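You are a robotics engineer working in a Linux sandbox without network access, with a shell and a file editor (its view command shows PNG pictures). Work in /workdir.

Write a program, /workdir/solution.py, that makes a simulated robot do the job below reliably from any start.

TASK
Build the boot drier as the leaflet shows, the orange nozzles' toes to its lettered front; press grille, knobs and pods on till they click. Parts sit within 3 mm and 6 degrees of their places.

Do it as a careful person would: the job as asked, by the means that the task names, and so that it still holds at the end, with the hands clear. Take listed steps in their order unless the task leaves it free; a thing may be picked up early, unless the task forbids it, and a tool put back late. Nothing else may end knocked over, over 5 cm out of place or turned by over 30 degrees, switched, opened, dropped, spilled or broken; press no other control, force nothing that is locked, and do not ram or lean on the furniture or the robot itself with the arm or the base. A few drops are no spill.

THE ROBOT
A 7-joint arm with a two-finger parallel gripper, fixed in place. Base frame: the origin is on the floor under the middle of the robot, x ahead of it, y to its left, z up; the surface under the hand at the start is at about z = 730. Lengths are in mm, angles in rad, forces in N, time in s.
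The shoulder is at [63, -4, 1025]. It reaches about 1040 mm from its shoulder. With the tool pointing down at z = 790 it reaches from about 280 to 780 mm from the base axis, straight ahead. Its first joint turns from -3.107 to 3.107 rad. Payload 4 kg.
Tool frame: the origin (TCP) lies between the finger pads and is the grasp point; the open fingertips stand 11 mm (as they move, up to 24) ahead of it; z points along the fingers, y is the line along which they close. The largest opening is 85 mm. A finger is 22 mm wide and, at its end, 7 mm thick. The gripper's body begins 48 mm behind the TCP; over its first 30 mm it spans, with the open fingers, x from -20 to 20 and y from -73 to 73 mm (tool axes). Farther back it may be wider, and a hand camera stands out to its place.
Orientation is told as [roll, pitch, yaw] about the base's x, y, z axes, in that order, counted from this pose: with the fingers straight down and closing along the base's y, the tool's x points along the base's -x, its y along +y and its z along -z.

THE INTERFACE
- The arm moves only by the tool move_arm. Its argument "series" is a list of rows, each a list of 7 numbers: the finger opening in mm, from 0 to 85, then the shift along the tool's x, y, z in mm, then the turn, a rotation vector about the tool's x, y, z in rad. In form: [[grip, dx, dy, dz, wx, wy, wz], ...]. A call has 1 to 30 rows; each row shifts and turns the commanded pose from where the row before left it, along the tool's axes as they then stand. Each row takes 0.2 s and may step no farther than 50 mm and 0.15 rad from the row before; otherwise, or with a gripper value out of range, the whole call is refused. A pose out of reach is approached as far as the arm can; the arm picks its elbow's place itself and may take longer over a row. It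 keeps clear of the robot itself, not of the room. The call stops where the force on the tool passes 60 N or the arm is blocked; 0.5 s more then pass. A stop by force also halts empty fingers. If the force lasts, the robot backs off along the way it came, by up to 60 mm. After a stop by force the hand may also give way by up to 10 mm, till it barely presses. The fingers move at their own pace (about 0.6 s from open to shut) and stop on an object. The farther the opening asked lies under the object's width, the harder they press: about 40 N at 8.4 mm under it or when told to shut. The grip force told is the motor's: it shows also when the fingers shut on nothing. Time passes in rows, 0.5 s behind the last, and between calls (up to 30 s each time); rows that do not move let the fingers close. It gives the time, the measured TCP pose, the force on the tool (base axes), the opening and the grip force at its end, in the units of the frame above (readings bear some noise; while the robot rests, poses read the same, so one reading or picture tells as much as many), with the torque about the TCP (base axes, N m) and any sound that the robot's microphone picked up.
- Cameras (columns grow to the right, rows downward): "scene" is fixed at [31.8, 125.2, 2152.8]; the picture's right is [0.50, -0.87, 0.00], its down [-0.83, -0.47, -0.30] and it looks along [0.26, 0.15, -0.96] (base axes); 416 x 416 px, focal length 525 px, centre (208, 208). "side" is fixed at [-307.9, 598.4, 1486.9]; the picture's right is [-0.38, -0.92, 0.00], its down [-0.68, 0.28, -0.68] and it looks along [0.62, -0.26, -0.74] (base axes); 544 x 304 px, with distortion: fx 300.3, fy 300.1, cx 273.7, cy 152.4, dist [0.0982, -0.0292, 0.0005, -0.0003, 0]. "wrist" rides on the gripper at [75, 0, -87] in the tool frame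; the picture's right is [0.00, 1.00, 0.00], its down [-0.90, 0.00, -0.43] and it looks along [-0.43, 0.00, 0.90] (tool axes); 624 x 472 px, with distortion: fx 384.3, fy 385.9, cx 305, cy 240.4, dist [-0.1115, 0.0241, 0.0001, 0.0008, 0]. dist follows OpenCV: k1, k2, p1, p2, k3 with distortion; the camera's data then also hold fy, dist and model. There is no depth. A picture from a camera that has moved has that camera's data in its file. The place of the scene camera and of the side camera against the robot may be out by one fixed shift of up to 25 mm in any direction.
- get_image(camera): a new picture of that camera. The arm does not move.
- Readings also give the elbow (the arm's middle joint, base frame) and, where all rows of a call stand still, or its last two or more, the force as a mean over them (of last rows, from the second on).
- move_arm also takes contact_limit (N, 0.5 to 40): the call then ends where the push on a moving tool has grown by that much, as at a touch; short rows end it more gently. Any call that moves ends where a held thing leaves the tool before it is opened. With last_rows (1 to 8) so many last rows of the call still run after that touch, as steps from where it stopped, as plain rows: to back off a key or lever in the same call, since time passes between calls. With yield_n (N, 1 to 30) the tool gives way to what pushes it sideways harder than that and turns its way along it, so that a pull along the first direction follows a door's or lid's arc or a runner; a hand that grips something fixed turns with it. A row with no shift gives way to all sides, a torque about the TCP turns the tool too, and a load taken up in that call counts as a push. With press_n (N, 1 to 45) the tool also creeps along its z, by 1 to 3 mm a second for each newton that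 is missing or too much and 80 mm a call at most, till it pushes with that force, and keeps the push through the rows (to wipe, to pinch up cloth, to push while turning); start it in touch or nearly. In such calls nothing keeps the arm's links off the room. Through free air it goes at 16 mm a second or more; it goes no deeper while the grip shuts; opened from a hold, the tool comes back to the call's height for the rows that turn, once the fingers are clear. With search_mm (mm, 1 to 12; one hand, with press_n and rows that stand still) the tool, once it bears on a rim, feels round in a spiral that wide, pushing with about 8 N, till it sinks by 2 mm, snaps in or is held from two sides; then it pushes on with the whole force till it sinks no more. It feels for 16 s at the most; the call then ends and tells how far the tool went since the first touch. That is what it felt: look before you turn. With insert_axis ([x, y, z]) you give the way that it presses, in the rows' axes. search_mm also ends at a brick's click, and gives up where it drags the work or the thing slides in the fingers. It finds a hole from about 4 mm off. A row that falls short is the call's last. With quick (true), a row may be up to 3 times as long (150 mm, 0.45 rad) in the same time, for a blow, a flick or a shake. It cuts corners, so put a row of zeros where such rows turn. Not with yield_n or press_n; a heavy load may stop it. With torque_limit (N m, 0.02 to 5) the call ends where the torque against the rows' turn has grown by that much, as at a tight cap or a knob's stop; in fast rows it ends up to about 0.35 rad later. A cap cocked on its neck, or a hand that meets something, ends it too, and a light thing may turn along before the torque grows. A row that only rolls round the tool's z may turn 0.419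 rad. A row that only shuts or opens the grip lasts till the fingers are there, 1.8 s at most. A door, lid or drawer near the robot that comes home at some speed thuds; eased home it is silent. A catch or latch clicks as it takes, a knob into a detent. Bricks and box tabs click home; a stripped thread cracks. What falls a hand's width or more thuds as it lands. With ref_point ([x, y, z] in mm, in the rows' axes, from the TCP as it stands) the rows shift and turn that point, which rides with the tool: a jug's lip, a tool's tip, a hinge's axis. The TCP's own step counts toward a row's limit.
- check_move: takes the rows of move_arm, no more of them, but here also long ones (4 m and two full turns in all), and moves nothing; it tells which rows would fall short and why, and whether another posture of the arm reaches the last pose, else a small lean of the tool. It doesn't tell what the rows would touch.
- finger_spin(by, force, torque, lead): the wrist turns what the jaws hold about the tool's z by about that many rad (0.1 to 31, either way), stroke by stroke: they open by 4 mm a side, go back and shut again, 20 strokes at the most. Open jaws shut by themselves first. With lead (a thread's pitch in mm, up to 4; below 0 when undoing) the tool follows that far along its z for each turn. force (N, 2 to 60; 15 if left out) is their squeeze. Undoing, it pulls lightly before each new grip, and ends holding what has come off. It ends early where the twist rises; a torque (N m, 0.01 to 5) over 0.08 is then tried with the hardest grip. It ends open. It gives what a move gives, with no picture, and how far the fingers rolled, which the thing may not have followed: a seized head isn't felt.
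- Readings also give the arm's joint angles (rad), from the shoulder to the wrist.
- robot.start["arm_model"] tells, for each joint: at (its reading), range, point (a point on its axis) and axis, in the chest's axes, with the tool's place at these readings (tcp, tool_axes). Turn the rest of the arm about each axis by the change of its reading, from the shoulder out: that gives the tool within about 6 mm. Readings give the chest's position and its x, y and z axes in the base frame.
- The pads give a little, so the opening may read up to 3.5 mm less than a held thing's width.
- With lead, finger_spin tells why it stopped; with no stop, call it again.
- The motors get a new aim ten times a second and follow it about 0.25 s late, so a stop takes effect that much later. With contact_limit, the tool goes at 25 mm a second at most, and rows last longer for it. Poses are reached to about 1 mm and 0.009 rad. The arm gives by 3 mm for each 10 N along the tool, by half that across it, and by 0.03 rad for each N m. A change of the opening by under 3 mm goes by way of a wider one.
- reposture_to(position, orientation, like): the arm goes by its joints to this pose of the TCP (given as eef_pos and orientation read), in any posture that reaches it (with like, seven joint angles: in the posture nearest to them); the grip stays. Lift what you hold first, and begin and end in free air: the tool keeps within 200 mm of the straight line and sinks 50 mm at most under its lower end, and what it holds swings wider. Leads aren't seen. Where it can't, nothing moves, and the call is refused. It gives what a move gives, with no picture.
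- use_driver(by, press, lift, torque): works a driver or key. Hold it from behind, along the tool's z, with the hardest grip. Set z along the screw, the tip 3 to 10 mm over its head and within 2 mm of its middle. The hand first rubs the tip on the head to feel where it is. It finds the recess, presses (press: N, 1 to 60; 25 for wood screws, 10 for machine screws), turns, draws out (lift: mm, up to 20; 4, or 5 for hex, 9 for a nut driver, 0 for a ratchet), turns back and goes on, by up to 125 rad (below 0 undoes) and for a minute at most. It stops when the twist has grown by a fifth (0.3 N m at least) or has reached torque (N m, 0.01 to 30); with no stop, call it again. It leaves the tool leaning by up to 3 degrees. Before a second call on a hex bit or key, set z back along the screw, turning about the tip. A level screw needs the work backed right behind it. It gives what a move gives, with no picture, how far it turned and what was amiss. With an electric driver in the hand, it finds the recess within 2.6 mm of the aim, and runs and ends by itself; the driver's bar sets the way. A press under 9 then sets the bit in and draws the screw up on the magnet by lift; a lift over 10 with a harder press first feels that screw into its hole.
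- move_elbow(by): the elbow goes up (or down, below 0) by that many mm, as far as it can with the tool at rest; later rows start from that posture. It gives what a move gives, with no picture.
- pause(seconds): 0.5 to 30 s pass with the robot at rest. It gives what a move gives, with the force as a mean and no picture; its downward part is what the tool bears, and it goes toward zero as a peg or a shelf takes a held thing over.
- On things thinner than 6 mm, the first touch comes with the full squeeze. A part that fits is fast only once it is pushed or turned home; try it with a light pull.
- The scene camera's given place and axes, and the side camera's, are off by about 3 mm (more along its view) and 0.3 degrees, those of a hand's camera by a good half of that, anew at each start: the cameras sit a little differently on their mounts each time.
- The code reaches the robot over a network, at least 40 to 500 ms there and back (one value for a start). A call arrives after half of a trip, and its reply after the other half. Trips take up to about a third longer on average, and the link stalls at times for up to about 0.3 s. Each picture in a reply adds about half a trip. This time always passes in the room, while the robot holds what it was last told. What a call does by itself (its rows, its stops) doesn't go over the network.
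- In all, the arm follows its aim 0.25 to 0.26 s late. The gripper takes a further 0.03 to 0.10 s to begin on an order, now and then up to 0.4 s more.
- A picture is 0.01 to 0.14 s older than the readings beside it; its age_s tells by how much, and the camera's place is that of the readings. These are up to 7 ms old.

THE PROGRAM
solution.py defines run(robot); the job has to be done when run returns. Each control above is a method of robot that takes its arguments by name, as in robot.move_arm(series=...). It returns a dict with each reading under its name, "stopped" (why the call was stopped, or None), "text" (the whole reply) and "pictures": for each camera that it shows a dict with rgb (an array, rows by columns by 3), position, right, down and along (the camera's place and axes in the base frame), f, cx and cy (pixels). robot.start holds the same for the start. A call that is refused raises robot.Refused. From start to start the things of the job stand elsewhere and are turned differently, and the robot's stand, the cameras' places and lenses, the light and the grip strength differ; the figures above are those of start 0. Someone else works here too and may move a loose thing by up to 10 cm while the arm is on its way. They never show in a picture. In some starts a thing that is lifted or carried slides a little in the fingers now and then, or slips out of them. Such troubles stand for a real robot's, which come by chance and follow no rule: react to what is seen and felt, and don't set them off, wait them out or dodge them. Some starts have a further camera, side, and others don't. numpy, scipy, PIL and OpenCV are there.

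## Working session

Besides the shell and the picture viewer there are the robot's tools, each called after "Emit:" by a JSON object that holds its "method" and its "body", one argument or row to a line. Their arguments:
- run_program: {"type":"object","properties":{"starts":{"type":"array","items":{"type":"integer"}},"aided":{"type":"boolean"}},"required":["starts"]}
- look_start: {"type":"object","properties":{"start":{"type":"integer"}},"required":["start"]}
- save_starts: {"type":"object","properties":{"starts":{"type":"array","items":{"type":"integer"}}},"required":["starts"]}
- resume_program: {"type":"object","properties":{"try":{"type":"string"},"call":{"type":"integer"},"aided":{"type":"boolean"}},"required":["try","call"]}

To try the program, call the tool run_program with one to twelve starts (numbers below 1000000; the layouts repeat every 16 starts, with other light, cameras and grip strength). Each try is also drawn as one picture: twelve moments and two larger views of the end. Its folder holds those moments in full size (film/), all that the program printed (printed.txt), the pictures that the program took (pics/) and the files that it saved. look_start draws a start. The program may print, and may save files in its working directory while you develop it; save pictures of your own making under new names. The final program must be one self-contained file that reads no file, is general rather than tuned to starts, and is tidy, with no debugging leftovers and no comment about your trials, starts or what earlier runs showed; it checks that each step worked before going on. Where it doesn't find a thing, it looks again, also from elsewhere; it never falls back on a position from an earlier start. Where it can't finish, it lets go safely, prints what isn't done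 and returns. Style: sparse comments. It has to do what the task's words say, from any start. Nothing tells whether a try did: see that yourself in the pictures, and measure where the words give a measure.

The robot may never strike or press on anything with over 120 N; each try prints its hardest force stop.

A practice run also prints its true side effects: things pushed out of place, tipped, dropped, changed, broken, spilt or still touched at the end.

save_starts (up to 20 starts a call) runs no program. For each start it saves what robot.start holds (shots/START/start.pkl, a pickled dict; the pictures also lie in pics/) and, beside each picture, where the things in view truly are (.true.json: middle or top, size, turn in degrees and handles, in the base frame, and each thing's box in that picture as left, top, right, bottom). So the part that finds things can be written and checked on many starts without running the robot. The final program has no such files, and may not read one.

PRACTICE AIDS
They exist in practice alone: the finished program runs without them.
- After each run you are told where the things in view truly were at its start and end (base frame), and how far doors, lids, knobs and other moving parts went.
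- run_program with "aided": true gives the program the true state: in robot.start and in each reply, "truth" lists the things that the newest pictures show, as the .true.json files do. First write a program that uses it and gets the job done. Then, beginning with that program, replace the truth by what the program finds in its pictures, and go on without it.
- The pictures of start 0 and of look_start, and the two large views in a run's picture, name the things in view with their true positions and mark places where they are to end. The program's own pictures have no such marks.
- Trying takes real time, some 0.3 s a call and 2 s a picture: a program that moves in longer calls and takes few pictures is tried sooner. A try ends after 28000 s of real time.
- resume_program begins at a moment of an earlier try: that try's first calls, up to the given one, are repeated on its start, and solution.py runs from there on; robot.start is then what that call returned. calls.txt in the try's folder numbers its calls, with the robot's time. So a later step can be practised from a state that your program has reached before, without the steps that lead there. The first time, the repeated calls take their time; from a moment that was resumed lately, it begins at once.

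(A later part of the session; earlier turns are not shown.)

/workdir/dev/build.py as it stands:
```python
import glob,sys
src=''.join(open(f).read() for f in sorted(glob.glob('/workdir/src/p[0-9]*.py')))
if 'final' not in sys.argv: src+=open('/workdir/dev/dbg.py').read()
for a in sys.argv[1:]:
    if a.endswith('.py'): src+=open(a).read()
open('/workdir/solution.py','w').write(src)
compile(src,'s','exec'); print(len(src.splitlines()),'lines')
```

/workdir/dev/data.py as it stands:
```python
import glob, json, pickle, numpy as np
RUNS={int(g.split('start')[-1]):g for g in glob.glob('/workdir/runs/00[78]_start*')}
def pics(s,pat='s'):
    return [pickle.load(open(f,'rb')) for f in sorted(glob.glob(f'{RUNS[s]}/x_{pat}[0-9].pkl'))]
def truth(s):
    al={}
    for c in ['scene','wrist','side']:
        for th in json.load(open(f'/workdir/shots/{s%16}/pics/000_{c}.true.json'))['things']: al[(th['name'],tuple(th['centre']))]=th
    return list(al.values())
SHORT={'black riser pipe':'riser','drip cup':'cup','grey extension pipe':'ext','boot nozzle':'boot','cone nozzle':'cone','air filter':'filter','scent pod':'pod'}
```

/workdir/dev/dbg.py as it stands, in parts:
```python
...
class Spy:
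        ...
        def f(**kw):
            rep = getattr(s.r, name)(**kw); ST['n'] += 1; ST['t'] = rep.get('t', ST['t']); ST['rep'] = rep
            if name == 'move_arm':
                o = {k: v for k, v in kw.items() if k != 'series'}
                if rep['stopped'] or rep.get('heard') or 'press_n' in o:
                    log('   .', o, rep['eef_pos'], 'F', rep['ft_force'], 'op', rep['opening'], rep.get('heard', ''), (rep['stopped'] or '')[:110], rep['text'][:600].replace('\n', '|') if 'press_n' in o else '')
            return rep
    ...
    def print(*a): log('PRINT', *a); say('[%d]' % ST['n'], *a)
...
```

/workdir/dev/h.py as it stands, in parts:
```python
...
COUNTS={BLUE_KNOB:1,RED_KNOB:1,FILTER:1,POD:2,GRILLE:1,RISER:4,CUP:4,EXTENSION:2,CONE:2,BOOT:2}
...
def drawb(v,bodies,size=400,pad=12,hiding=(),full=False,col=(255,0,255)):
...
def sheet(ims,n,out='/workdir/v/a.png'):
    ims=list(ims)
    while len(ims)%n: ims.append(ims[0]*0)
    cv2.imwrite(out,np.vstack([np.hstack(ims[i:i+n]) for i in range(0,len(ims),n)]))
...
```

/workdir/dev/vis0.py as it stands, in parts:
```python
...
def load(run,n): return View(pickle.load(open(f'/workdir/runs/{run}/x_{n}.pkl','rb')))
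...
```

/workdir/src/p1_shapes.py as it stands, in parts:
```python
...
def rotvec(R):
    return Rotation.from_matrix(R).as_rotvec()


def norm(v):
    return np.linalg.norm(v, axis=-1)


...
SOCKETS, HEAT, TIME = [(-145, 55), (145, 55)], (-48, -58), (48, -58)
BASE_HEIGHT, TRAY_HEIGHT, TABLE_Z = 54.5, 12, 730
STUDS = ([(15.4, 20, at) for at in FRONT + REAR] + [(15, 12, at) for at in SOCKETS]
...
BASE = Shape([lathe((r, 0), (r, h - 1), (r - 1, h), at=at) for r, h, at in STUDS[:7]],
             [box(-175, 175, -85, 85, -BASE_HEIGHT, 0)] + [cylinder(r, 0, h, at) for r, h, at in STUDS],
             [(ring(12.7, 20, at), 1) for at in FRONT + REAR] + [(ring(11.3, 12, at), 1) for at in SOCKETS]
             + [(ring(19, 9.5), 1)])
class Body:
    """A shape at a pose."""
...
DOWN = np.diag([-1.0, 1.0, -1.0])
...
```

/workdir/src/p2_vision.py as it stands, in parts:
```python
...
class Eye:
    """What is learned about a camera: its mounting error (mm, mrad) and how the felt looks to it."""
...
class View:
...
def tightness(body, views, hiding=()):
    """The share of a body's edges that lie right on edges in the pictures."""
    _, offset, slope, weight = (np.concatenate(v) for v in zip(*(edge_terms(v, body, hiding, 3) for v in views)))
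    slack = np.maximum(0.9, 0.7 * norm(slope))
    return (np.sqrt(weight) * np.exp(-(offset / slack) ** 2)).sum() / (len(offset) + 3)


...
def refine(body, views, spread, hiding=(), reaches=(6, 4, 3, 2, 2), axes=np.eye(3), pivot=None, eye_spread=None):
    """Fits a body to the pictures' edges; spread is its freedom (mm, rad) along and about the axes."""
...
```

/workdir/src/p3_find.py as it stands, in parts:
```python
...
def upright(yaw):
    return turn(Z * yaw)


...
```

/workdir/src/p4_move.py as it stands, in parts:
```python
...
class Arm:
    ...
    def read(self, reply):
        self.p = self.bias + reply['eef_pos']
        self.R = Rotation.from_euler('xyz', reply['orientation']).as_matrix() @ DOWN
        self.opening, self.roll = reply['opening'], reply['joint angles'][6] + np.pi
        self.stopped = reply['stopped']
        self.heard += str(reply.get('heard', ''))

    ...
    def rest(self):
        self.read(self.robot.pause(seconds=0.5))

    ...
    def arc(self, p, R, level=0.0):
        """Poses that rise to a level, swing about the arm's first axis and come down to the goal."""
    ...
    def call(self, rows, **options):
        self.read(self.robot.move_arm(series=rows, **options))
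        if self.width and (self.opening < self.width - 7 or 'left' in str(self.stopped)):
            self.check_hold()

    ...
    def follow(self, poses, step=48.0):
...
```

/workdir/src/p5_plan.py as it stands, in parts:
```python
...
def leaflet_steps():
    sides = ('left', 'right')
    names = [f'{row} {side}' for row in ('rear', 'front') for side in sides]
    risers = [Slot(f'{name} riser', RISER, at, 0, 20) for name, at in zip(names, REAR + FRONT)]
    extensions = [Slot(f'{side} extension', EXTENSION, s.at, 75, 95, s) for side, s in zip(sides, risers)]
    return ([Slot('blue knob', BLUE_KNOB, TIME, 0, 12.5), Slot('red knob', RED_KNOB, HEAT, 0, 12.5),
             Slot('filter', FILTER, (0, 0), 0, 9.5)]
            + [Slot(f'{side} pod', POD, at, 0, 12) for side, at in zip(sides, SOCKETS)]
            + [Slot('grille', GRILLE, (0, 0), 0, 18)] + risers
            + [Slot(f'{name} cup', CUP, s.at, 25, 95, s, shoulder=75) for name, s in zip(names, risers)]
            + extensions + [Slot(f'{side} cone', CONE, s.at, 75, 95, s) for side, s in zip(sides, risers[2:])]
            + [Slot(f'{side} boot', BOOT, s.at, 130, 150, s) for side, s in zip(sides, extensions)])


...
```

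```bash
cd /workdir && cut -c1-260 runs/009_start0/log.txt | grep -v "contact_limit': 6.0} .*stopped in" | head -150
```

```text
43 70s stock 20 of 20 []
43 70s bearings eye [ 0.5   0.74 -1.14 -0.02 -1.95  1.71] bias [-0.29  0.87  0.05] base  p[427.2 421.4 794.5] lean0.1 yaw-45.0 sc0.00
43 70s == blue knob
43 70s  plan blue knob p[293.1 268.  740. ] lean0.0 yaw-0.0 sc1.00 tilt0 beta0 op 46 roll5.2 
46 82s  sight d [1. 0. 0.] sc0.89
53 93s  hold [-0.22  0.05 28.72] vs plan [-0.22  0.05  0.83] vs seen [-0.41  0.1  -0.  ] rot [-0.1 -0.3  0.3] sc0.76
57 101s  track d [0. 0. 0.] rot [0. 0. 0.] sc0.76
62 107s  low [-0.3 -0.1 19.2] [-0.3  0.1 17.8] [-0.3 -0.3 15. ] [-0.2 -0.  15.4] [ 0.3 -0.6  1. ]! lean0.1
66 111s  placed vs held [-0.29 -0.43 -1.02] vs seat [ 0.05 -1.    0.  ] sc0.68 
66 111s == red knob
66 111s  plan red knob p[ -3.4 475.3 728. ] lean0.0 yaw-0.2 sc0.86 tilt0 beta0 op 46 roll2.2 
69 118s  sight d [0.2 0.4 0. ] sc0.70
76 130s  hold [-1.8  -0.   27.19] vs plan [-1.8 -0.  -0.7] vs seen [-1.59 -0.02  0.01] rot [0.1 0.4 0.1] sc0.50
80 138s  track d [0. 0. 0.] rot [0. 0. 0.] sc0.50
86 145s  low [ 0.3 -1.9 19.4] [ 0.5  1.3 16.7] [-0.2 -0.4 15.4] [ 0.6  0.3 15.1] [ 0.2 -1.3 13.7] [ 0.1 -0.7 10.4]! lean0.3
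87 154s    . {'press_n': 10, 'search_mm': 5, 'insert_axis': [np.float64(0.01199971200207359), np.float64(-0.004999619172512667), np.float64(0.9999155017900246)]} [347.9, 413.9, 822.2] F [0.7, 0.3, 1.4] op 27.2  stopped in row 2: it sank and bears again, or is 
88 156s    . {'contact_limit': 4} [347.8, 413.8, 822.6] F [0.6, 0.3, 0.7] op 27.2  stopped in row 1: the force on the tool changed by as much as was asked; the commanded pose now lies on the ro 
89 157s  low [-6.7  0.2  1.1]! lean0.5
90 159s PRINT red knob: the red knob did not go home
94 166s  track d [0. 0. 0.] rot [0. 0. 0.] sc0.50
96 170s    . {'contact_limit': 4} [425.1, 203.8, 766.9] F [-0.1, 0.1, 1.6] op 27.2  stopped in row 3: the force on the tool changed by as much as was asked; the commanded pose now lies on the ro 
96 170s  low [1.3 1.2 8.1] [-1.1 -0.  -0.3]! lean0.1
128 218s stock 19 of 19 []
128 218s == red knob
128 218s  plan red knob p[424.5 197.7 740. ] lean0.0 yaw-0.0 sc1.00 tilt0 beta0 op 46 roll3.4 
131 230s  sight d [-0.  -0.2  0. ] sc1.00
138 241s  hold [-0.01  0.1  28.16] vs plan [-0.01  0.1   0.27] vs seen [-0.32  0.91  0.  ] rot [0.4 0.6 0.1] sc0.70
142 248s  track d [0. 0. 0.] rot [0. 0. 0.] sc0.70
148 255s  low [-0.7  1.2 19.8] [-0.7 -1.5 17.9] [ 0.8  0.2 15.4] [-0.3 -0.3 14.5] [ 1.   0.7 13.4] [ 1.2  1.  12. ]! lean0.3
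149 261s    . {'press_n': 10, 'search_mm': 5, 'insert_axis': [np.float64(0.011999712002073596), np.float64(-0.0019998546684909238), np.float64(0.999926001008661)]} [351.9, 413.8, 822.7] F [-0.8, 0.3, 1.0] op 27.7 snap stopped in row 2: it sank and bears again,
150 262s    . {'contact_limit': 4} [351.9, 413.8, 822.7] F [-0.8, 0.3, 1.1] op 27.7  stopped in row 1: the force on the tool changed by as much as was asked; the commanded pose now lies on the ro 
151 264s  low [-0.9  0.2  0.1]! lean0.3
155 268s  placed vs held [ 0.03 -0.11 -0.08] vs seat [-0.91  0.09  0.  ] sc0.69 
155 268s == filter
155 268s  plan filter p[174.3 514.2 740. ] lean0.0 yaw-0.0 sc1.00 tilt0 beta0 op 54 roll2.3 
158 273s  sight d [-0.2 -0.2 -0. ] sc1.00
165 284s  hold [-1.37  0.12 35.24] vs plan [-1.37  0.12  1.14] vs seen [-0.97 -0.27  0.01] rot [-0.4  0.5  0. ] sc0.81
169 291s  track d [0. 0. 0.] rot [0. 0. 0.] sc0.81
174 298s  low [ 1.   0.7 15.7] [ 0.6 -0.7 13.7] [-0.1  1.1 13. ] [-0.2 -0.1 11.3] [ 0.3 -0.4  0.1] lean0.1
178 302s  placed vs held [-0.54  0.15 -0.13] vs seat [-0.21 -0.26  0.  ] sc0.67 
178 302s == left pod
178 302s  plan pod p[259.1 348.8 740. ] lean0.0 yaw0.0 sc0.80 tilt0 beta0 op 40 roll4.2 
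181 308s  sight d [ 0.9 -0.3 -0. ] sc0.81
188 318s  hold [-0.57  0.24 40.03] vs plan [-0.57  0.24  0.75] vs seen [-0.12  0.18 -0.  ] rot [-0.1 -0.4  0.1] sc0.66
192 328s  track d [0. 0. 0.] rot [0. 0. 0.] sc0.66
198 336s  low [-0.2  0.8 18.4] [ 0.2  0.1 16.6] [ 0.6  0.1 15.6] [-1.4  0.1 14.5] [ 0.4 -0.4 13.1] [-0.4  0.6  0.3]! lean0.1
202 340s  placed vs held [ 0.08  0.05 -0.32] vs seat [-0.28  0.67 -0.  ] sc0.69 
202 340s == right pod
202 340s  plan pod p[553.9 209.5 740. ] lean0.0 yaw-0.0 sc0.93 tilt0 beta0 op 40 roll1.4 
205 346s  sight d [ 0.5  0.7 -0. ] sc0.76
212 357s  hold [-0.15  0.04 39.4 ] vs plan [-0.15  0.04  0.11] vs seen [ 0.1  -1.05  0.  ] rot [ 0.1 -0.2  0. ] sc0.62
217 369s  track d [0. 0. 0.] rot [0. 0. 0.] sc0.62
223 377s  low [-0.8  0.9 17.4] [ 0.6 -0.  17.2] [ 0.8  0.2 14.9] [-1.   0.4 14.2] [ 0.9  0.  14.5] [ 1.4 -0.1  0.8]! lean0.1
227 381s  placed vs held [-0.4   0.25 -0.75] vs seat [ 0.97  0.15 -0.  ] sc0.75 
227 381s == grille
227 381s  plan grille p[621.1 -58.9 728. ] lean0.0 yaw0.1 sc0.80 tilt0 beta0 op 70 roll2.5 
230 390s  sight d [-0.2  0.8  0. ] sc0.82
237 402s  hold [ 0.92  0.06 26.14] vs plan [0.92 0.06 0.54] vs seen [ 0.15 -0.5  -0.  ] rot [ 0.2 -0.   0. ] sc0.83
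241 413s  track d [0. 0. 0.] rot [0. 0. 0.] sc0.83
247 420s  low [-0.5  0.9 25.6] [ 0.2 -0.2 22.5] [-0.8  1.2 21.3] [ 0.4 -1.  19.9] [-0.6  0.2 19.8] [-0.2 -0.6  9.2]! lean0.0
248 423s    . {'press_n': 10, 'search_mm': 5, 'insert_axis': [np.float64(2.168404344971009e-19), np.float64(-0.002999995500002025), np.float64(0.999995500003375)]} [428.5, 418.8, 821.1] F [0.7, 0.8, 0.1] op 50.6 snap stopped in row 2: it sank and bears again, 
249 424s    . {'contact_limit': 4} [428.5, 418.8, 821.1] F [-0.4, 0.1, 0.6] op 50.6  stopped in row 1: the force on the tool changed by as much as was asked; the commanded pose now lies on the ro 
250 425s  low [ 0.7 -0.8  0.4]! lean0.2
254 430s  placed vs held [ 0.06  0.19 -0.43] vs seat [ 0.77 -0.57  0.  ] sc0.75 
254 430s == rear left riser
254 430s  plan riser p[200.8 408.6 740. ] lean0.0 yaw0.0 sc0.84 tilt0 beta0 op 52.6 roll4.3 
257 435s  sight d [ 0.8 -0.2 -0. ] sc0.82
264 445s  hold [-0.64  0.33 73.27] vs plan [-0.64  0.33  2.01] vs seen [-0.61 -0.62 -0.  ] rot [-0.2 -0.4  0.1] sc0.73
269 457s  track d [0. 0. 0.] rot [0. 0. 0.] sc0.73
275 464s  low [ 0.1  0.6 27.7] [-0.8  0.4 24.5] [ 0.7 -0.1 23.4] [ 0.3  0.1 21.7] [ 0.2  0.2 21.5] [-0.1  1.3  0.1] lean0.5
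279 469s  placed vs held [-0.4  -0.54 -0.15] vs seat [-0.54  0.72  0.  ] sc0.71 
279 469s == rear right riser
279 469s  plan riser p[254.9 576.4 740. ] lean0.0 yaw0.0 sc0.86 tilt0 beta0 op 52.6 roll1.6 
282 474s  sight d [-0.3 -0.   0. ] sc0.73
289 484s  hold [-0.52 -0.06 71.52] vs plan [-0.52 -0.06  0.26] vs seen [-0.26 -0.09 -0.  ] rot [ 0.3 -0.3 -0. ] sc0.80
294 496s  track d [0. 0. 0.] rot [0. 0. 0.] sc0.80
300 504s  low [-2.3 -0.7 25.5] [ 0.5 -0.3 24.5] [-0.5 -0.9 23.3] [-0.1  0.5 21.2] [-0.2  0.4 21.4] [ 1.  -0.2  0.7] lean0.0
304 509s  placed vs held [-0.36 -0.02 -0.69] vs seat [ 0.69 -0.19  0.  ] sc0.61 
304 509s == front left riser
304 509s  plan riser p[662.1 304.7 740. ] lean0.0 yaw0.0 sc0.89 tilt0 beta0 op 52.6 roll5.0 
307 513s  sight d [ 1.3 -0.4  0. ] sc0.90
314 523s  hold [-1.71  0.11 70.83] vs plan [-1.71  0.11 -0.43] vs seen [-0.4   0.06 -0.01] rot [ 0.  -0.4 -0. ] sc0.74
319 535s  track d [0. 0. 0.] rot [0. 0. 0.] sc0.74
325 543s  low [-0.   0.6 26.2] [-0.   0.2 24.4] [ 1.1  0.8 23.5] [-0.4  0.2 22. ] [ 0.3 -0.7 21.9] [-0.7  0.3  0.4]! lean0.2
329 547s  placed vs held [ 0.31 -0.31 -0.39] vs seat [-0.4   0.01 -0.  ] sc0.69 
329 547s == front right riser
329 547s  plan riser p[760.4 298.4 728. ] lean0.0 yaw0.0 sc0.94 tilt15 beta15 op 52.6 roll2.6 
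332 555s  sight d [ 0.3 -0.2  0. ] sc0.97
339 565s  hold [-15.49   0.06  70.04] vs plan [0.04 0.06 0.82] vs seen [-0.19 -0.46 -0.05] rot [0.  0.1 0. ] sc0.70
343 575s  track d [0. 0. 0.] rot [0. 0. 0.] sc0.70
349 583s  low [-0.9  0.1 27.3] [ 0.1 -0.7 24.5] [-0.1 -0.8 22.2] [ 0.7  0.6 22.2] [-0.8  0.1 22.1] [0.6 0.1 0.7]! lean0.1
353 587s  placed vs held [-0.32  0.39 -0.69] vs seat [0.3  0.46 0.  ] sc0.75 
353 587s == rear left cup
353 587s  plan cup p[401.8 110.7 740. ] lean0.0 yaw-0.0 sc0.96 tilt0 beta0 op 76 roll4.7 
356 592s  sight d [ 0.9 -0.1  0. ] sc1.00
363 604s  hold [-1.46  0.08 25.44] vs plan [-1.46  0.08  0.12] vs seen [-0.45 -0.22 -0.01] rot [-0.4 -0.   0.3] sc0.73
368 615s  track d [0. 0. 0.] rot [0. 0. 0.] sc0.73
380 629s  low [-0.   0.6 76.3] [ 0.7 -0.3 74.9] [ 0.4  0.6 72.5] [ 0.1 -0.4 71.6] [ 0.6 -0.3 71.9] [-1.3  1.4 60.9] [-0.8 -0.5 56.8] [ 0.8  0.1 54.7] [ 0.4  0.2 52.5] [-0.6 -0.2 52.5] [ 1.2 -0.8 51. ] [ 1.7  0.1 51.1]! lean0.3
381 649s    . {'press_n': 10, 'search_mm': 5, 'insert_axis': [np.float64(0.004999979166692706), np.float64(0.006999855334370262), np.float64(0.999963000432331)]} [412.1, 505.2, 846.5] F [2.8, -4.2, 6.3] op 56.5   t: 648.9|eef_pos: [412.1, 505.2, 846.5]|orienta
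382 650s    . {'contact_limit': 4} [412.0, 504.9, 846.5] F [0.2, -0.8, 0.6] op 56.5  stopped in row 1: the force on the tool changed by as much as was asked; the commanded pose now lies on the ro 
383 652s  low [0.3 1.4 1.4]! lean0.6
387 656s  placed vs held [-0.15  0.25 -1.42] vs seat [0.11 1.62 0.  ] sc0.72 
387 656s == rear right cup
387 656s  plan cup p[115.8 449.5 740. ] lean0.0 yaw-0.0 sc0.99 tilt0 beta0 op 76 roll1.7 
390 663s  sight d [-0.4  0.2  0. ] sc1.00
397 675s  hold [ 0.07 -0.03 25.67] vs plan [ 0.07 -0.03  0.35] vs seen [-0.42  0.48 -0.  ] rot [-0.1  0.2 -0.2] sc0.78
402 686s  track d [0. 0. 0.] rot [0. 0. 0.] sc0.78
414 701s  low [ 0.8 -0.2 76.5] [-0.8  0.2 75.1] [ 0.9  0.2 72.4] [-0.1 -0.6 73.2] [-0.  -0.4 71.6] [-0.7  1.  59.5] [ 0.7 -0.2 57.6] [ 0.1 -0.5 54.2] [ 0.3 -0.3 52.9] [-0.4  0.9 51.6] [ 0.2 -0.4 52.6] [-0.7 -0.3  1.2]! lean0.4
418 706s  placed vs held [ 0.11  0.02 -1.18] vs seat [-0.59 -0.24  0.  ] sc0.72 
418 706s == front left cup
418 706s  plan cup p[530.7  62.7 740. ] lean0.0 yaw-0.0 sc0.99 tilt0 beta0 op 76 roll4.8 
421 712s  sight d [ 0.8 -0.4  0. ] sc1.00
428 724s  hold [-0.48  0.   25.71] vs plan [-0.48  0.    0.39] vs seen [-0.49  0.89 -0.01] rot [-0.2 -0.3  0. ] sc0.72
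432 733s  track d [0. 0. 0.] rot [0. 0. 0.] sc0.72
444 749s  low [ 0.2 -1.2 76.2] [-0.7  0.4 75.9] [ 1.4  0.3 73.5] [ 0.5 -0.1 71.1] [-1.   0.5 72.4] [ 0.2  0.1 59.2] [ 0.1  0.2 56.7] [-0.1  0.1 54.6] [ 0.4 -1.  53.7] [-0.2  0.6 52.3] [ 0.6 -0.5 50.9] [-0.1  1.2  1.2]! lean0.2
448 754s  placed vs held [ 0.14  0.14 -1.19] vs seat [0.05 1.32 0.  ] sc0.70 
448 754s == front right cup
448 754s  plan cup p[ 16.8 548.5 740. ] lean0.0 yaw-0.0 sc0.98 tilt0 beta0 op 76 roll1.2 
451 758s  sight d [-0.4  0.4  0. ] sc1.00
458 770s  hold [-0.53  0.06 26.72] vs plan [-0.53  0.06  1.4 ] vs seen [-0.13  0.23 -0.01] rot [0.1 0.1 0.3] sc0.80
462 780s  track d [0. 0. 0.] rot [0. 0. 0.] sc0.80
474 793s  low [-0.4 -1.3 77.1] [-0.9  0.5 75.2] [-0.2 -0.6 72.8] [ 0.1  0.6 72.5] [-0.5 -0.8 72.1] [ 0.  -0.5 59.1] [ 1.4  0.3 57.8] [-0.1 -0.5 53.9] [-0.6  0.6 53.2] [ 0.  -0.4 53.1] [-0.7  0.3 51. ] [-0.1  0.6 50. ]! lean0.5
475 805s    . {'press_n': 10, 'search_mm': 5, 'insert_axis': [np.float64(-0.0029999955000020243), np.float64(-0.008999838001069196), np.float64(0.9999550004589977)]} [490.5, 291.4, 847.4] F [0.3, 1.5, 0.1] op 57.9  stopped in row 2: it sank and bears again, or
476 806s    . {'contact_limit': 4} [490.5, 291.4, 847.4] F [1.6, 0.4, 0.4] op 57.9  stopped in row 1: the force on the tool changed by as much as was asked; the commanded pose now lies on the ro 
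477 808s  low [-0.1 -1.8  1.4]! lean1.3
481 812s  placed vs held [-0.54 -0.6  -1.44] vs seat [-0.66 -2.39  0.  ] sc0.71 
481 812s == left extension
481 812s  plan extension p[368.6 291.3 740. ] lean0.0 yaw-0.0 sc0.78 tilt0 beta0 op 52.6 roll4.2 
484 818s  sight d [ 1.  -0.7 -0. ] sc0.87
491 828s  hold [-1.19  0.19 53.28] vs plan [-1.19  0.19  0.02] vs seen [-0.39 -0.18 -0.  ] rot [-0.2 -0.4 -0. ] sc0.81
496 840s  track d [0. 0. 0.] rot [0. 0. 0.] sc0.81
500 846s  low [-0.4 -0.1 25.4] [ 0.7  0.6 24.3] [-0.2  0.1 23.4] [-0.  -0.3  0.6] lean0.3
504 851s  placed vs held [-0.34 -0.21 -0.56] vs seat [-0.34 -0.51  0.  ] sc0.86 
504 851s == right extension
504 851s  plan extension p[247.8 686.6 740. ] lean0.0 yaw0.0 sc0.85 tilt7 beta7 op 52.6 roll1.1 
507 856s  sight d [-0.6 -0.   0. ] sc0.00
507 856s PRINT right extension: the extension is not where it was
539 907s stock 5 of 5 []
539 907s == right extension
539 907s  plan extension p[155.8 708.5 740. ] lean0.0 yaw0.0 sc0.81 tilt7 beta7 op 52.6 roll3.3 
542 920s  sight d [ 0.7 -0.4 -0. ] sc0.91
549 930s  hold [-6.11  0.34 53.92] vs plan [-0.63  0.34  1.02] vs seen [-0.12  0.47 -0.01] rot [-0.5  0.2  0.1] sc0.84
554 942s  track d [0. 0. 0.] rot [0. 0. 0.] sc0.84
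560 949s  low [-0.4 -0.1 27.8] [-0.1  0.5 23.9] [-1.1 -0.3 22.9] [ 0.7 -0.8 21.8] [-0.8  1.4 22.2] [-1.  -0.7  0.7] lean0.5
564 954s  placed vs held [ 0.41  0.66 -0.66] vs seat [-0.55 -0.    0.  ] sc0.93 
564 954s == left cone
564 954s  plan cone p[627.8 183.8 740. ] lean0.0 yaw0.0 sc0.94 tilt0 beta0 op 57 roll5.2 
567 959s  sight d [ 1.2 -0.7 -0. ] sc0.98
574 970s  hold [ 0.15  0.08 37.33] vs plan [0.15 0.08 0.6 ] vs seen [-0.03 -0.51  0.  ] rot [-0.2  0.1 -0.2] sc0.87
579 982s  track d [0. 0. 0.] rot [0. 0. 0.] sc0.87
```

```bash
cd /workdir && cat > dev/x_servo.py <<'E'

def run(robot):
    arm=Arm(robot); eye=Eye(); out=[]
    p0=np.array([420.,350,900]); R=upright(0.8+2.5)@DOWN
    arm.follow(arm.arc(p0,R)); arm.rest()
    def seq(name,steps,pause=False,pic=False,**o):
        print(name); a=arm.p.copy(); Ra=arm.R.copy(); c=np.zeros(3); L=[]
        for d in steps:
            d=np.array(d,float); c+=d
            arm.call([[85.]+[float(v) for v in d@R]+[0.,0.,0.]],**o); e=arm.p-a-c; s='%s r%s'%(e.round(1),(rotvec(arm.R@Ra.T)*1000).round())
            if pause: arm.rest(); s+=' then %s'%(arm.p-a-c).round(1)
            if pic:
                v=View(robot.get_image(camera='wrist')['pictures']['wrist'],eye,85); s+=' cam %s'%(v.hand[0]-a-c).round(2)
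            print('   ',d,s)
    seq('down 2 plain',[(0,0,-2)]*6,True,True)
    seq('down 2 contact',[(0,0,-2)]*6,True,contact_limit=6)
    seq('lateral .5',[(.5,0,0)]*4+[(-.5,0,0)]*4+[(0,.5,0)]*4,True)
    seq('mixed',[(.5,0,-1),(-.5,0,-1),(0,.5,-1),(0,-.5,-1),(.3,.3,-1),(-.3,-.3,-1)],True,contact_limit=6)
    seq('zero',[(0,0,0)]*4,True,contact_limit=6)
    seq('down 10',[(0,0,-10)]*3+[(0,0,10)]*3,True,contact_limit=6)
E
python dev/build.py final dev/x_servo.py
```

```text
1445 lines
```

Emit:
{"method": "run_program", "body": {
  "starts": [0],
  "aided": true
}}

```text
start 0: the program ran to its end; ended at 104 s after 88 calls; force stops 0; side effects: none; picture: runs/010_start0/film.png
truly, at the start (base frame, mm): black riser pipe middle [256.0, 576.0, 789.0], turned 63.0 degrees; drip cup middle [117.0, 449.0, 750.0], turned -45.0 degrees; black riser pipe middle [202.0, 408.0, 789.0], turned -126.0 degrees; drip cup middle [18.0, 548.0, 750.0], turned -45.0 degrees; grey extension pipe middle [249.0, 686.0, 779.0], turned -45.0 degrees; boot nozzle middle [103.0, 642.0, 775.0], turned -45.0 degrees; cone nozzle middle [190.0, 622.0, 783.0], turned -45.0 degrees; black riser pipe middle [663.0, 304.0, 789.0], turned -65.0 degrees; drip cup middle [403.0, 110.0, 750.0], turned -11.0 degrees; black riser pipe middle [762.0, 298.0, 777.0], turned -171.0 degrees; drip cup middle [532.0, 62.0, 750.0], turned -115.0 degrees; grey extension pipe middle [370.0, 291.0, 779.0], turned -100.0 degrees; boot nozzle middle [650.0, 96.0, 775.0], turned -45.0 degrees; cone nozzle middle [629.0, 183.0, 783.0], turned -45.0 degrees; air filter middle [175.0, 513.0, 751.0], turned -45.0 degrees; scent pod middle [260.0, 348.0, 758.0], turned -124.0 degrees
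truly, at the end (base frame, mm): black riser pipe middle [256.0, 576.0, 789.0], turned 63.0 degrees; drip cup middle [117.0, 449.0, 750.0], turned -45.0 degrees; black riser pipe middle [202.0, 408.0, 789.0], turned -126.0 degrees; drip cup middle [18.0, 548.0, 750.0], turned -45.0 degrees; grey extension pipe middle [249.0, 686.0, 779.0], turned -45.0 degrees; boot nozzle middle [103.0, 642.0, 775.0], turned -45.0 degrees; cone nozzle middle [190.0, 622.0, 783.0], turned -45.0 degrees; black riser pipe middle [663.0, 304.0, 789.0], turned -65.0 degrees; drip cup middle [403.0, 110.0, 750.0], turned -11.0 degrees; black riser pipe middle [762.0, 298.0, 777.0], turned -171.0 degrees; drip cup middle [532.0, 62.0, 750.0], turned -115.0 degrees; grey extension pipe middle [370.0, 291.0, 779.0], turned -100.0 degrees; boot nozzle middle [650.0, 96.0, 775.0], turned -45.0 degrees; cone nozzle middle [629.0, 183.0, 783.0], turned -45.0 degrees; air filter middle [175.0, 513.0, 751.0], turned -45.0 degrees; scent pod middle [260.0, 348.0, 758.0], turned -124.0 degrees
-0.38]
    [ 0.  0. -2.] [ 0.8 -0.4  0. ] r[-0.  0.  2.] then [ 0.7 -0.5 -0.5] cam [ 0.76  0.39 -0.28]
down 2 contact
    [ 0.  0. -2.] [0.  0.  0.9] r[0. 0. 0.] then [0.1 0.  1. ]
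    [ 0.  0. -2.] [-0.5  0.9  0.8] r[-0.  0.  2.] then [-0.4  0.9  0.9]
    [ 0.  0. -2.] [0.1 0.  1. ] r[-0.  0.  2.] then [0.1 0.  1.1]
    [ 0.  0. -2.] [0.2 0.4 0.6] r[-0.  0.  2.] then [0.2 0.3 0.6]
    [ 0.  0. -2.] [0.4 0.1 0.3] r[-0.  0.  2.] then [0.4 0.2 0.4]
    [ 0.  0. -2.] [-0.2  0.2 -0.6] r[-0.  0.  2.] then [ 0.   0.3 -0.3]
lateral .5
    [0.5 0.  0. ] [-0.5  0.  -0.1] r[ 0. -0. -2.] then [-0.5  0.   0. ]
    [0.5 0.  0. ] [-1.  0.  0.] r[ 0. -0. -2.] then [-1.  0.  0.]
    [0.5 0.  0. ] [-0.1 -0.2  0.2] r[0. 0. 0.] then [-0.1 -0.2  0.4]
    [0.5 0.  0. ] [-1.3  0.6 -0.8] r[0. 0. 0.] then [-1.2  0.6 -0.6]
    [-0.5  0.   0. ] [-0.7  0.6 -0.7] r[ 0. -0. -2.] then [-0.7  0.6 -0.6]
    [-0.5  0.   0. ] [-0.2  0.6 -0.6] r[0. 0. 0.] then [-0.2  0.6 -0.6]
    [-0.5  0.   0. ] [-0.5  0.3 -0.6] r[0. 0. 0.] then [-0.4  0.2 -0.7]
    [-0.5  0.   0. ] [-0.6  1.   0.5] r[ 0. -0. -2.] then [-0.6  0.9  0.4]
    [0.  0.5 0. ] [-0.6  0.4  0.4] r[ 0. -0. -2.] then [-0.6  0.4  0.4]
    [0.  0.5 0. ] [-0.6 -0.1  0.4] r[ 0. -0. -2.] then [-0.6 -0.1  0.4]
    [0.  0.5 0. ] [-0.9  0.3  0.4] r[ 0. -0. -2.] then [-0.9  0.3  0.3]
    [0.  0.5 0. ] [-0.3  0.4  0.3] r[ 0. -0. -2.] then [-0.3  0.4  0.3]
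mixed
    [ 0.5  0.  -1. ] [-0.4  0.1  0. ] r[0. 0. 0.] then [-0.3  0.2  0.2]
    [-0.5  0.  -1. ] [ 0.   0.  -0.2] r[-0.  0.  2.] then [0.1 0.1 0. ]
    [ 0.   0.5 -1. ] [ 0.  -0.5 -0.2] r[-0.  0.  2.] then [ 0.1 -0.4  0. ]
    [ 0.  -0.5 -1. ] [ 0.6 -0.7  0. ] r[-0.  0.  2.] then [ 0.6 -0.7  0.1]
    [ 0.3  0.3 -1. ] [ 1.1 -0.8 -0.2] r[0. 0. 0.] then [ 1.1 -0.7  0.1]
    [-0.3 -0.3 -1. ] [ 0.3 -0.7  0. ] r[-0.  0.  2.] then [ 0.4 -0.8  0.1]
zero
    [0. 0. 0.] [0. 0. 0.] r[ 0. -0. -2.] then [0. 0. 0.]
    [0. 0. 0.] [0. 0. 0.] r[0. 0. 0.] then [0. 0. 0.]
    [0. 0. 0.] [0. 0. 0.] r[ 0. -0. -2.] then [0. 0. 0.]
    [0. 0. 0.] [0. 0. 0.] r[ 0. -0. -2.] then [0. 0. 0.]
down 10
    [  0.   0. -10.] [ 0.4  0.  -0.3] r[-2.  2.  0.] then [0.5 0.3 0.2]
    [  0.   0. -10.] [-0.1  0.3 -0.8] r[-0.  2.  0.] then [-0.1  0.3 -0.4]
    [  0.   0. -10.] [ 0.5 -0.3 -0.6] r[0. 0. 0.] then [ 0.4 -0.3 -0.3]
    [ 0.  0. 10.] [ 0.2 -0.4  0.2] r[-0.  0.  2.] then [ 0.2 -0.5 -0.1]
    [ 0.  0. 10.] [ 0.6 -0.3  0. ] r[0. 0. 0.] then [ 0.6 -0.4  0. ]
    [ 0.  0. 10.] [0.7 0.4 0.5] r[0. 0. 0.] then [0.8 0.4 0.1]
```

```bash
cd /workdir && cat runs/010_start0/printed.txt
```

```text
down 2 plain
    [ 0.  0. -2.] [ 0.4 -1.  -0.2] r[-0.  2.  0.] then [ 0.5 -0.8  0.1] cam [0.28 0.07 0.21]
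    [ 0.  0. -2.] [ 0.7 -0.7 -0.3] r[0. 0. 0.] then [ 0.8 -0.6 -0.1] cam [0.58 0.18 0.01]
    [ 0.  0. -2.] [ 0.9 -0.4 -0.7] r[0. 0. 0.] then [ 1.  -0.4 -0.3] cam [ 0.76  0.2  -0.38]
    [ 0.  0. -2.] [ 0.8 -0.7 -1. ] r[0. 0. 0.] then [ 0.9 -0.6 -0.6] cam [ 0.78  0.13 -0.48]
    [ 0.  0. -2.] [ 0.7 -0.4 -0.8] r[0. 0. 0.] then [ 0.9 -0.4 -0.5] cam [ 0.67  0.18 -0.38]
    [ 0.  0. -2.] [ 0.8 -0.4  0. ] r[-0.  0.  2.] then [ 0.7 -0.5 -0.5] cam [ 0.76  0.39 -0.28]
down 2 contact
    [ 0.  0. -2.] [0.  0.  0.9] r[0. 0. 0.] then [0.1 0.  1. ]
    [ 0.  0. -2.] [-0.5  0.9  0.8] r[-0.  0.  2.] then [-0.4  0.9  0.9]
    [ 0.  0. -2.] [0.1 0.  1. ] r[-0.  0.  2.] then [0.1 0.  1.1]
    [ 0.  0. -2.] [0.2 0.4 0.6] r[-0.  0.  2.] then [0.2 0.3 0.6]
    [ 0.  0. -2.] [0.4 0.1 0.3] r[-0.  0.  2.] then [0.4 0.2 0.4]
    [ 0.  0. -2.] [-0.2  0.2 -0.6] r[-0.  0.  2.] then [ 0.   0.3 -0.3]
lateral .5
    [0.5 0.  0. ] [-0.5  0.  -0.1] r[ 0. -0. -2.] then [-0.5  0.   0. ]
    [0.5 0.  0. ] [-1.  0.  0.] r[ 0. -0. -2.] then [-1.  0.  0.]
    [0.5 0.  0. ] [-0.1 -0.2  0.2] r[0. 0. 0.] then [-0.1 -0.2  0.4]
    [0.5 0.  0. ] [-1.3  0.6 -0.8] r[0. 0. 0.] then [-1.2  0.6 -0.6]
    [-0.5  0.   0. ] [-0.7  0.6 -0.7] r[ 0. -0. -2.] then [-0.7  0.6 -0.6]
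    [-0.5  0.   0. ] [-0.2  0.6 -0.6] r[0. 0. 0.] then [-0.2  0.6 -0.6]
    [-0.5  0.   0. ] [-0.5  0.3 -0.6] r[0. 0. 0.] then [-0.4  0.2 -0.7]
    [-0.5  0.   0. ] [-0.6  1.   0.5] r[ 0. -0. -2.] then [-0.6  0.9  0.4]
    [0.  0.5 0. ] [-0.6  0.4  0.4] r[ 0. -0. -2.] then [-0.6  0.4  0.4]
    [0.  0.5 0. ] [-0.6 -0.1  0.4] r[ 0. -0. -2.] then [-0.6 -0.1  0.4]
    [0.  0.5 0. ] [-0.9  0.3  0.4] r[ 0. -0. -2.] then [-0.9  0.3  0.3]
    [0.  0.5 0. ] [-0.3  0.4  0.3] r[ 0. -0. -2.] then [-0.3  0.4  0.3]
mixed
    [ 0.5  0.  -1. ] [-0.4  0.1  0. ] r[0. 0. 0.] then [-0.3  0.2  0.2]
    [-0.5  0.  -1. ] [ 0.   0.  -0.2] r[-0.  0.  2.] then [0.1 0.1 0. ]
    [ 0.   0.5 -1. ] [ 0.  -0.5 -0.2] r[-0.  0.  2.] then [ 0.1 -0.4  0. ]
    [ 0.  -0.5 -1. ] [ 0.6 -0.7  0. ] r[-0.  0.  2.] then [ 0.6 -0.7  0.1]
    [ 0.3  0.3 -1. ] [ 1.1 -0.8 -0.2] r[0. 0. 0.] then [ 1.1 -0.7  0.1]
    [-0.3 -0.3 -1. ] [ 0.3 -0.7  0. ] r[-0.  0.  2.] then [ 0.4 -0.8  0.1]
zero
    [0. 0. 0.] [0. 0. 0.] r[ 0. -0. -2.] then [0. 0. 0.]
    [0. 0. 0.] [0. 0. 0.] r[0. 0. 0.] then [0. 0. 0.]
    [0. 0. 0.] [0. 0. 0.] r[ 0. -0. -2.] then [0. 0. 0.]
    [0. 0. 0.] [0. 0. 0.] r[ 0. -0. -2.] then [0. 0. 0.]
down 10
    [  0.   0. -10.] [ 0.4  0.  -0.3] r[-2.  2.  0.] then [0.5 0.3 0.2]
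    [  0.   0. -10.] [-0.1  0.3 -0.8] r[-0.  2.  0.] then [-0.1  0.3 -0.4]
    [  0.   0. -10.] [ 0.5 -0.3 -0.6] r[0. 0. 0.] then [ 0.4 -0.3 -0.3]
    [ 0.  0. 10.] [ 0.2 -0.4  0.2] r[-0.  0.  2.] then [ 0.2 -0.5 -0.1]
    [ 0.  0. 10.] [ 0.6 -0.3  0. ] r[0. 0. 0.] then [ 0.6 -0.4  0. ]
    [ 0.  0. 10.] [0.7 0.4 0.5] r[0. 0. 0.] then [0.8 0.4 0.1]
```

```bash
cd /workdir
cat >> dev/h.py <<'E'
KINDS={k.name:k for k in COUNTS}
def mb(d,shape=None):
    if d is None: return None
    b=Body(shape or KINDS[d['kind']],d['p'],d['R']); b.score=d['score']; return b
class Run:
    def __init__(s,name):
        s.dir=glob.glob(f'/workdir/runs/*{name}')[0]; s.rec=pickle.load(open(s.dir+'/rec.pkl','rb')); s.eye=Eye(); s.eye.felt=s.rec[-1]['felt']; s.eye.error=s.rec[-1]['error'].copy()
        s.by={r['n']:r for r in s.rec}
    def view(s,r):
        if not isinstance(r,dict): r=s.by[r]
        d=json.load(open('%s/pics/%03d_wrist.json'%(s.dir,r['n']))); d['rgb']=cv2.imread('%s/pics/%03d_wrist.png'%(s.dir,r['n']))[...,::-1]
        v=View(d,s.eye,r['opening']); v.n=r['n']; v.rec=r; return v
    def tag(s,t): return [r for r in s.rec if t in r['tag']]
E
sed -i 's/BASE_HEIGHT, TRAY_HEIGHT, TABLE_Z = 54.5/BASE_HEIGHT, TRAY_HEIGHT, TABLE_Z = 55/; s/CUP, s.at, 25, 95/CUP, s.at, 26, 95/' src/p1_shapes.py src/p5_plan.py
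cd dev; cat > t16.py <<'E'
from h import *
ims=[]
for n in ('009_start0','009_start2','009_start4','009_start6'):
    r=Run(n); V=[r.view(x) for x in r.rec[:14]]; b=mb(r.rec[20]['base'],BASE); print(n,[x['tag'] for x in r.rec[9:16]] if n[-1]=='0' else '')
    for name,vs in (('all',V),('close',V[10:]),('far',V[:10])):
        r.eye.error=np.zeros(6); c=Body(BASE,[*b.p[:2],797],b.R)
        for reaches in ((6,4,3),(3,2,2,1.5)): c=refine(c,vs,[9,9,.01,.003,.003,.1],(),reaches,eye_spread=[2,2,4,3,3,3])
        print('  ',name,r.eye.error,c.p,rotvec(c.R)*1000, '%.2f'%tightness(c,vs))
        if name=='all': ims+=[drawb(v,[c],full=True) for v in V[10:12]]
    d=np.array([x['hand'][0]-x['read'][0] for x in r.rec]); print('   bias',d.mean(0),d.std(0), 'rot',np.array([rotvec(x['hand'][1]@x['read'][1].T)*1000 for x in r.rec]).mean(0),np.array([rotvec(x['hand'][1]@x['read'][1].T)*1000 for x in r.rec]).std(0))
sheet(ims[:2]+ims[6:8],2)
E
python t16.py
```

```text
Traceback (most recent call last):
  File "/workdir/dev/t16.py", line 4, in <module>
    r=Run(n); V=[r.view(x) for x in r.rec[:14]]; b=mb(r.rec[20]['base'],BASE); print(n,[x['tag'] for x in r.rec[9:16]] if n[-1]=='0' else '')
                 ~~~~~~^^^
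  File "/workdir/dev/h.py", line 41, in view
    d=json.load(open('%s/pics/%03d_wrist.json'%(s.dir,r['n']))); d['rgb']=cv2.imread('%s/pics/%03d_wrist.png'%(s.dir,r['n']))[...,::-1]
                ~~~~^^^^^^^^^^^^^^^^^^^^^^^^^^^^^^^^^^^^^^^^^^
FileNotFoundError: [Errno 2] No such file or directory: '/workdir/runs/009_start0/pics/004_wrist.json'
```

View /workdir/v/a.png

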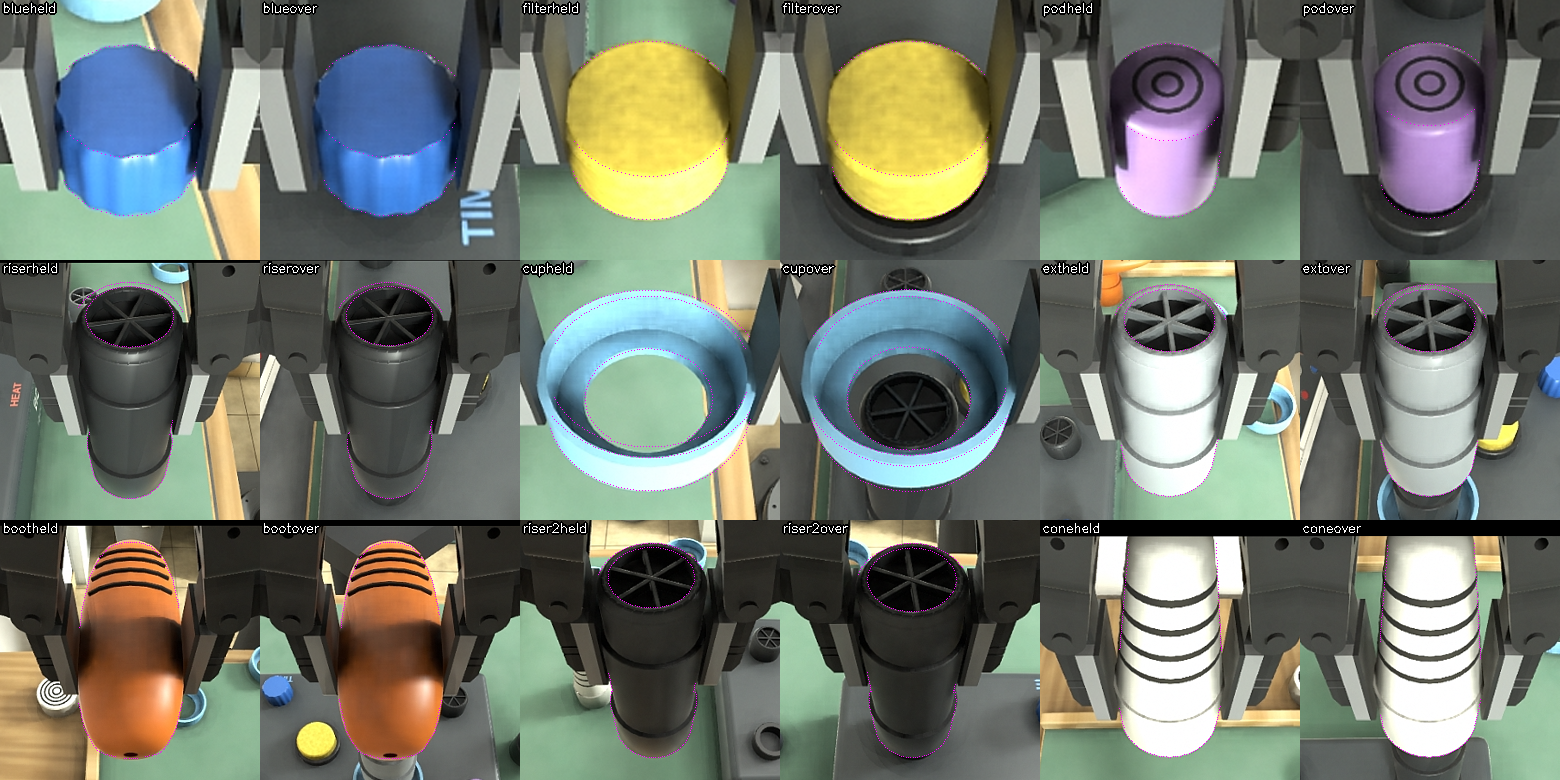

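```bash
cd /workdir; ls runs/009_start0/pics | grep png | head -20 | tr '\n' ' '; ls runs/009_start0/pics | wc -l; sed -n 1,12p runs/009_start0/calls.txt | tr '\n' '|'; python -c "
import pickle; r=pickle.load(open('runs/009_start0/rec.pkl','rb')); print(len(r),[x['n'] for x in r[:16]])"
```

```text
000_scene.png 000_side.png 000_wrist.png 001_scene.png 005_wrist.png 008_wrist.png 012_wrist.png 016_wrist.png 019_wrist.png 023_wrist.png 027_wrist.png 030_wrist.png 034_wrist.png 038_wrist.png 042_wrist.png 046_wrist.png 050_wrist.png 054_wrist.png 058_wrist.png 067_wrist.png 246
1 0.2 s get_image|2 4.0 s move_arm|3 5.2 s pause|4 5.5 s get_image|5 7.9 s move_arm|6 9.2 s pause|7 9.5 s get_image|8 11.8 s move_arm|9 13.1 s pause|10 13.4 s get_image|11 15.8 s move_arm|12 17.1 s pause|119 [4, 7, 10, 13, 16, 19, 22, 25, 28, 31, 34, 37, 40, 43, 46, 53]
```

```bash
cd /workdir/dev; python - <<'E'
s=open('h.py').read()
s=s.replace("        s.by={r['n']:r for r in s.rec}\n","        s.by={r['n']:r for r in s.rec}\n        fs=sorted(glob.glob(s.dir+'/pics/*_wrist.png'),key=lambda f:int(f.split('/')[-1].split('_')[0]))[-len(s.rec):]\n        for r,f in zip(s.rec,fs): r['file']=f\n")
s=s.replace("""d=json.load(open('%s/pics/%03d_wrist.json'%(s.dir,r['n']))); d['rgb']=cv2.imread('%s/pics/%03d_wrist.png'%(s.dir,r['n']))[...,::-1]""","d=json.load(open(r['file'][:-3]+'json')); d['rgb']=cv2.imread(r['file'])[...,::-1]")
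s=s.replace("v.rec=r; return v","v.rec=r; assert norm(v.hand[0]-r['hand'][0])<0.3; return v")
open('h.py','w').write(s)
E
python t16.py
```

```text
009_start0 ['<module>/get_bearings/sweep', '<module>/get_bearings/look_at', '<module>/get_bearings/look_at', '<module>/get_bearings/look_at', '<module>/get_bearings/look_at', '<module>/attempt/pick', '<module>/attempt/pick']
   all [ 0.45  0.35 -3.83 -2.17 -1.73  1.72] [427.23 421.43 797.  ] [   0.39   -0.31 -785.14] 0.55
   close [ 0.51  0.41 -3.53 -1.21 -1.95  0.11] [427.42 421.59 797.  ] [  -0.29    0.58 -783.59] 0.59
   far [ 0.04  1.14 -4.03 -0.38 -0.8   1.94] [427.01 421.28 797.  ] [   0.85    0.71 -785.07] 0.54
   bias [-0.29  0.86  0.02] [0.17 0.19 0.19] rot [-0.62  1.69  0.29] [0.74 0.79 0.63]
009_start2 
   all [ 0.15  1.89 -1.99 -5.05  0.94  2.54] [462.78 384.12 797.  ] [   2.59   -1.58 -785.46] 0.59
   close [ 0.19  2.2  -1.55 -3.07  0.5   0.12] [463.01 384.1  797.  ] [   2.18    0.88 -782.72] 0.62
   far [ 0.47  3.04 -1.83 -2.41  0.17  2.27] [462.68 384.07 797.  ] [   1.8    -0.78 -785.43] 0.55
   bias [-0.39 -1.11 -0.2 ] [0.2  0.18 0.15] rot [-0.3   0.34 -1.03] [0.82 0.78 0.65]
009_start4 
   all [-0.92 -0.21 -0.02 -1.76 -0.46  0.08] [463.63 455.08 797.  ] [  -1.04    0.79 -785.65] 0.58
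   close [-0.65  0.39  0.22  1.02 -1.8  -0.18] [463.65 455.08 797.  ] [  -1.27    2.4  -785.38] 0.60
   far [-0.8   0.92 -0.16  0.5  -0.7   0.01] [463.6  455.11 797.  ] [  -0.64    0.97 -785.32] 0.57
   bias [ 0.47 -1.04 -0.15] [0.17 0.17 0.15] rot [0.11 0.2  0.66] [0.81 0.77 0.61]
009_start6 
   all [ 1.09  2.15 -1.14 -4.69  0.72 -0.16] [463.29 384.03 797.  ] [   2.18    0.64 -785.43] 0.56
   close [ 1.03  2.41 -0.84 -2.81  0.56  0.25] [463.5  384.21 797.  ] [   2.16    0.92 -785.76] 0.59
   far [ 0.65  2.91 -1.42 -3.08  1.68  0.12] [463.19 383.89 797.  ] [   1.49   -1.14 -785.67] 0.52
   bias [ 0.35 -1.25 -0.33] [0.18 0.19 0.15] rot [-0.25  1.38  0.97] [0.85 0.81 0.63]
```

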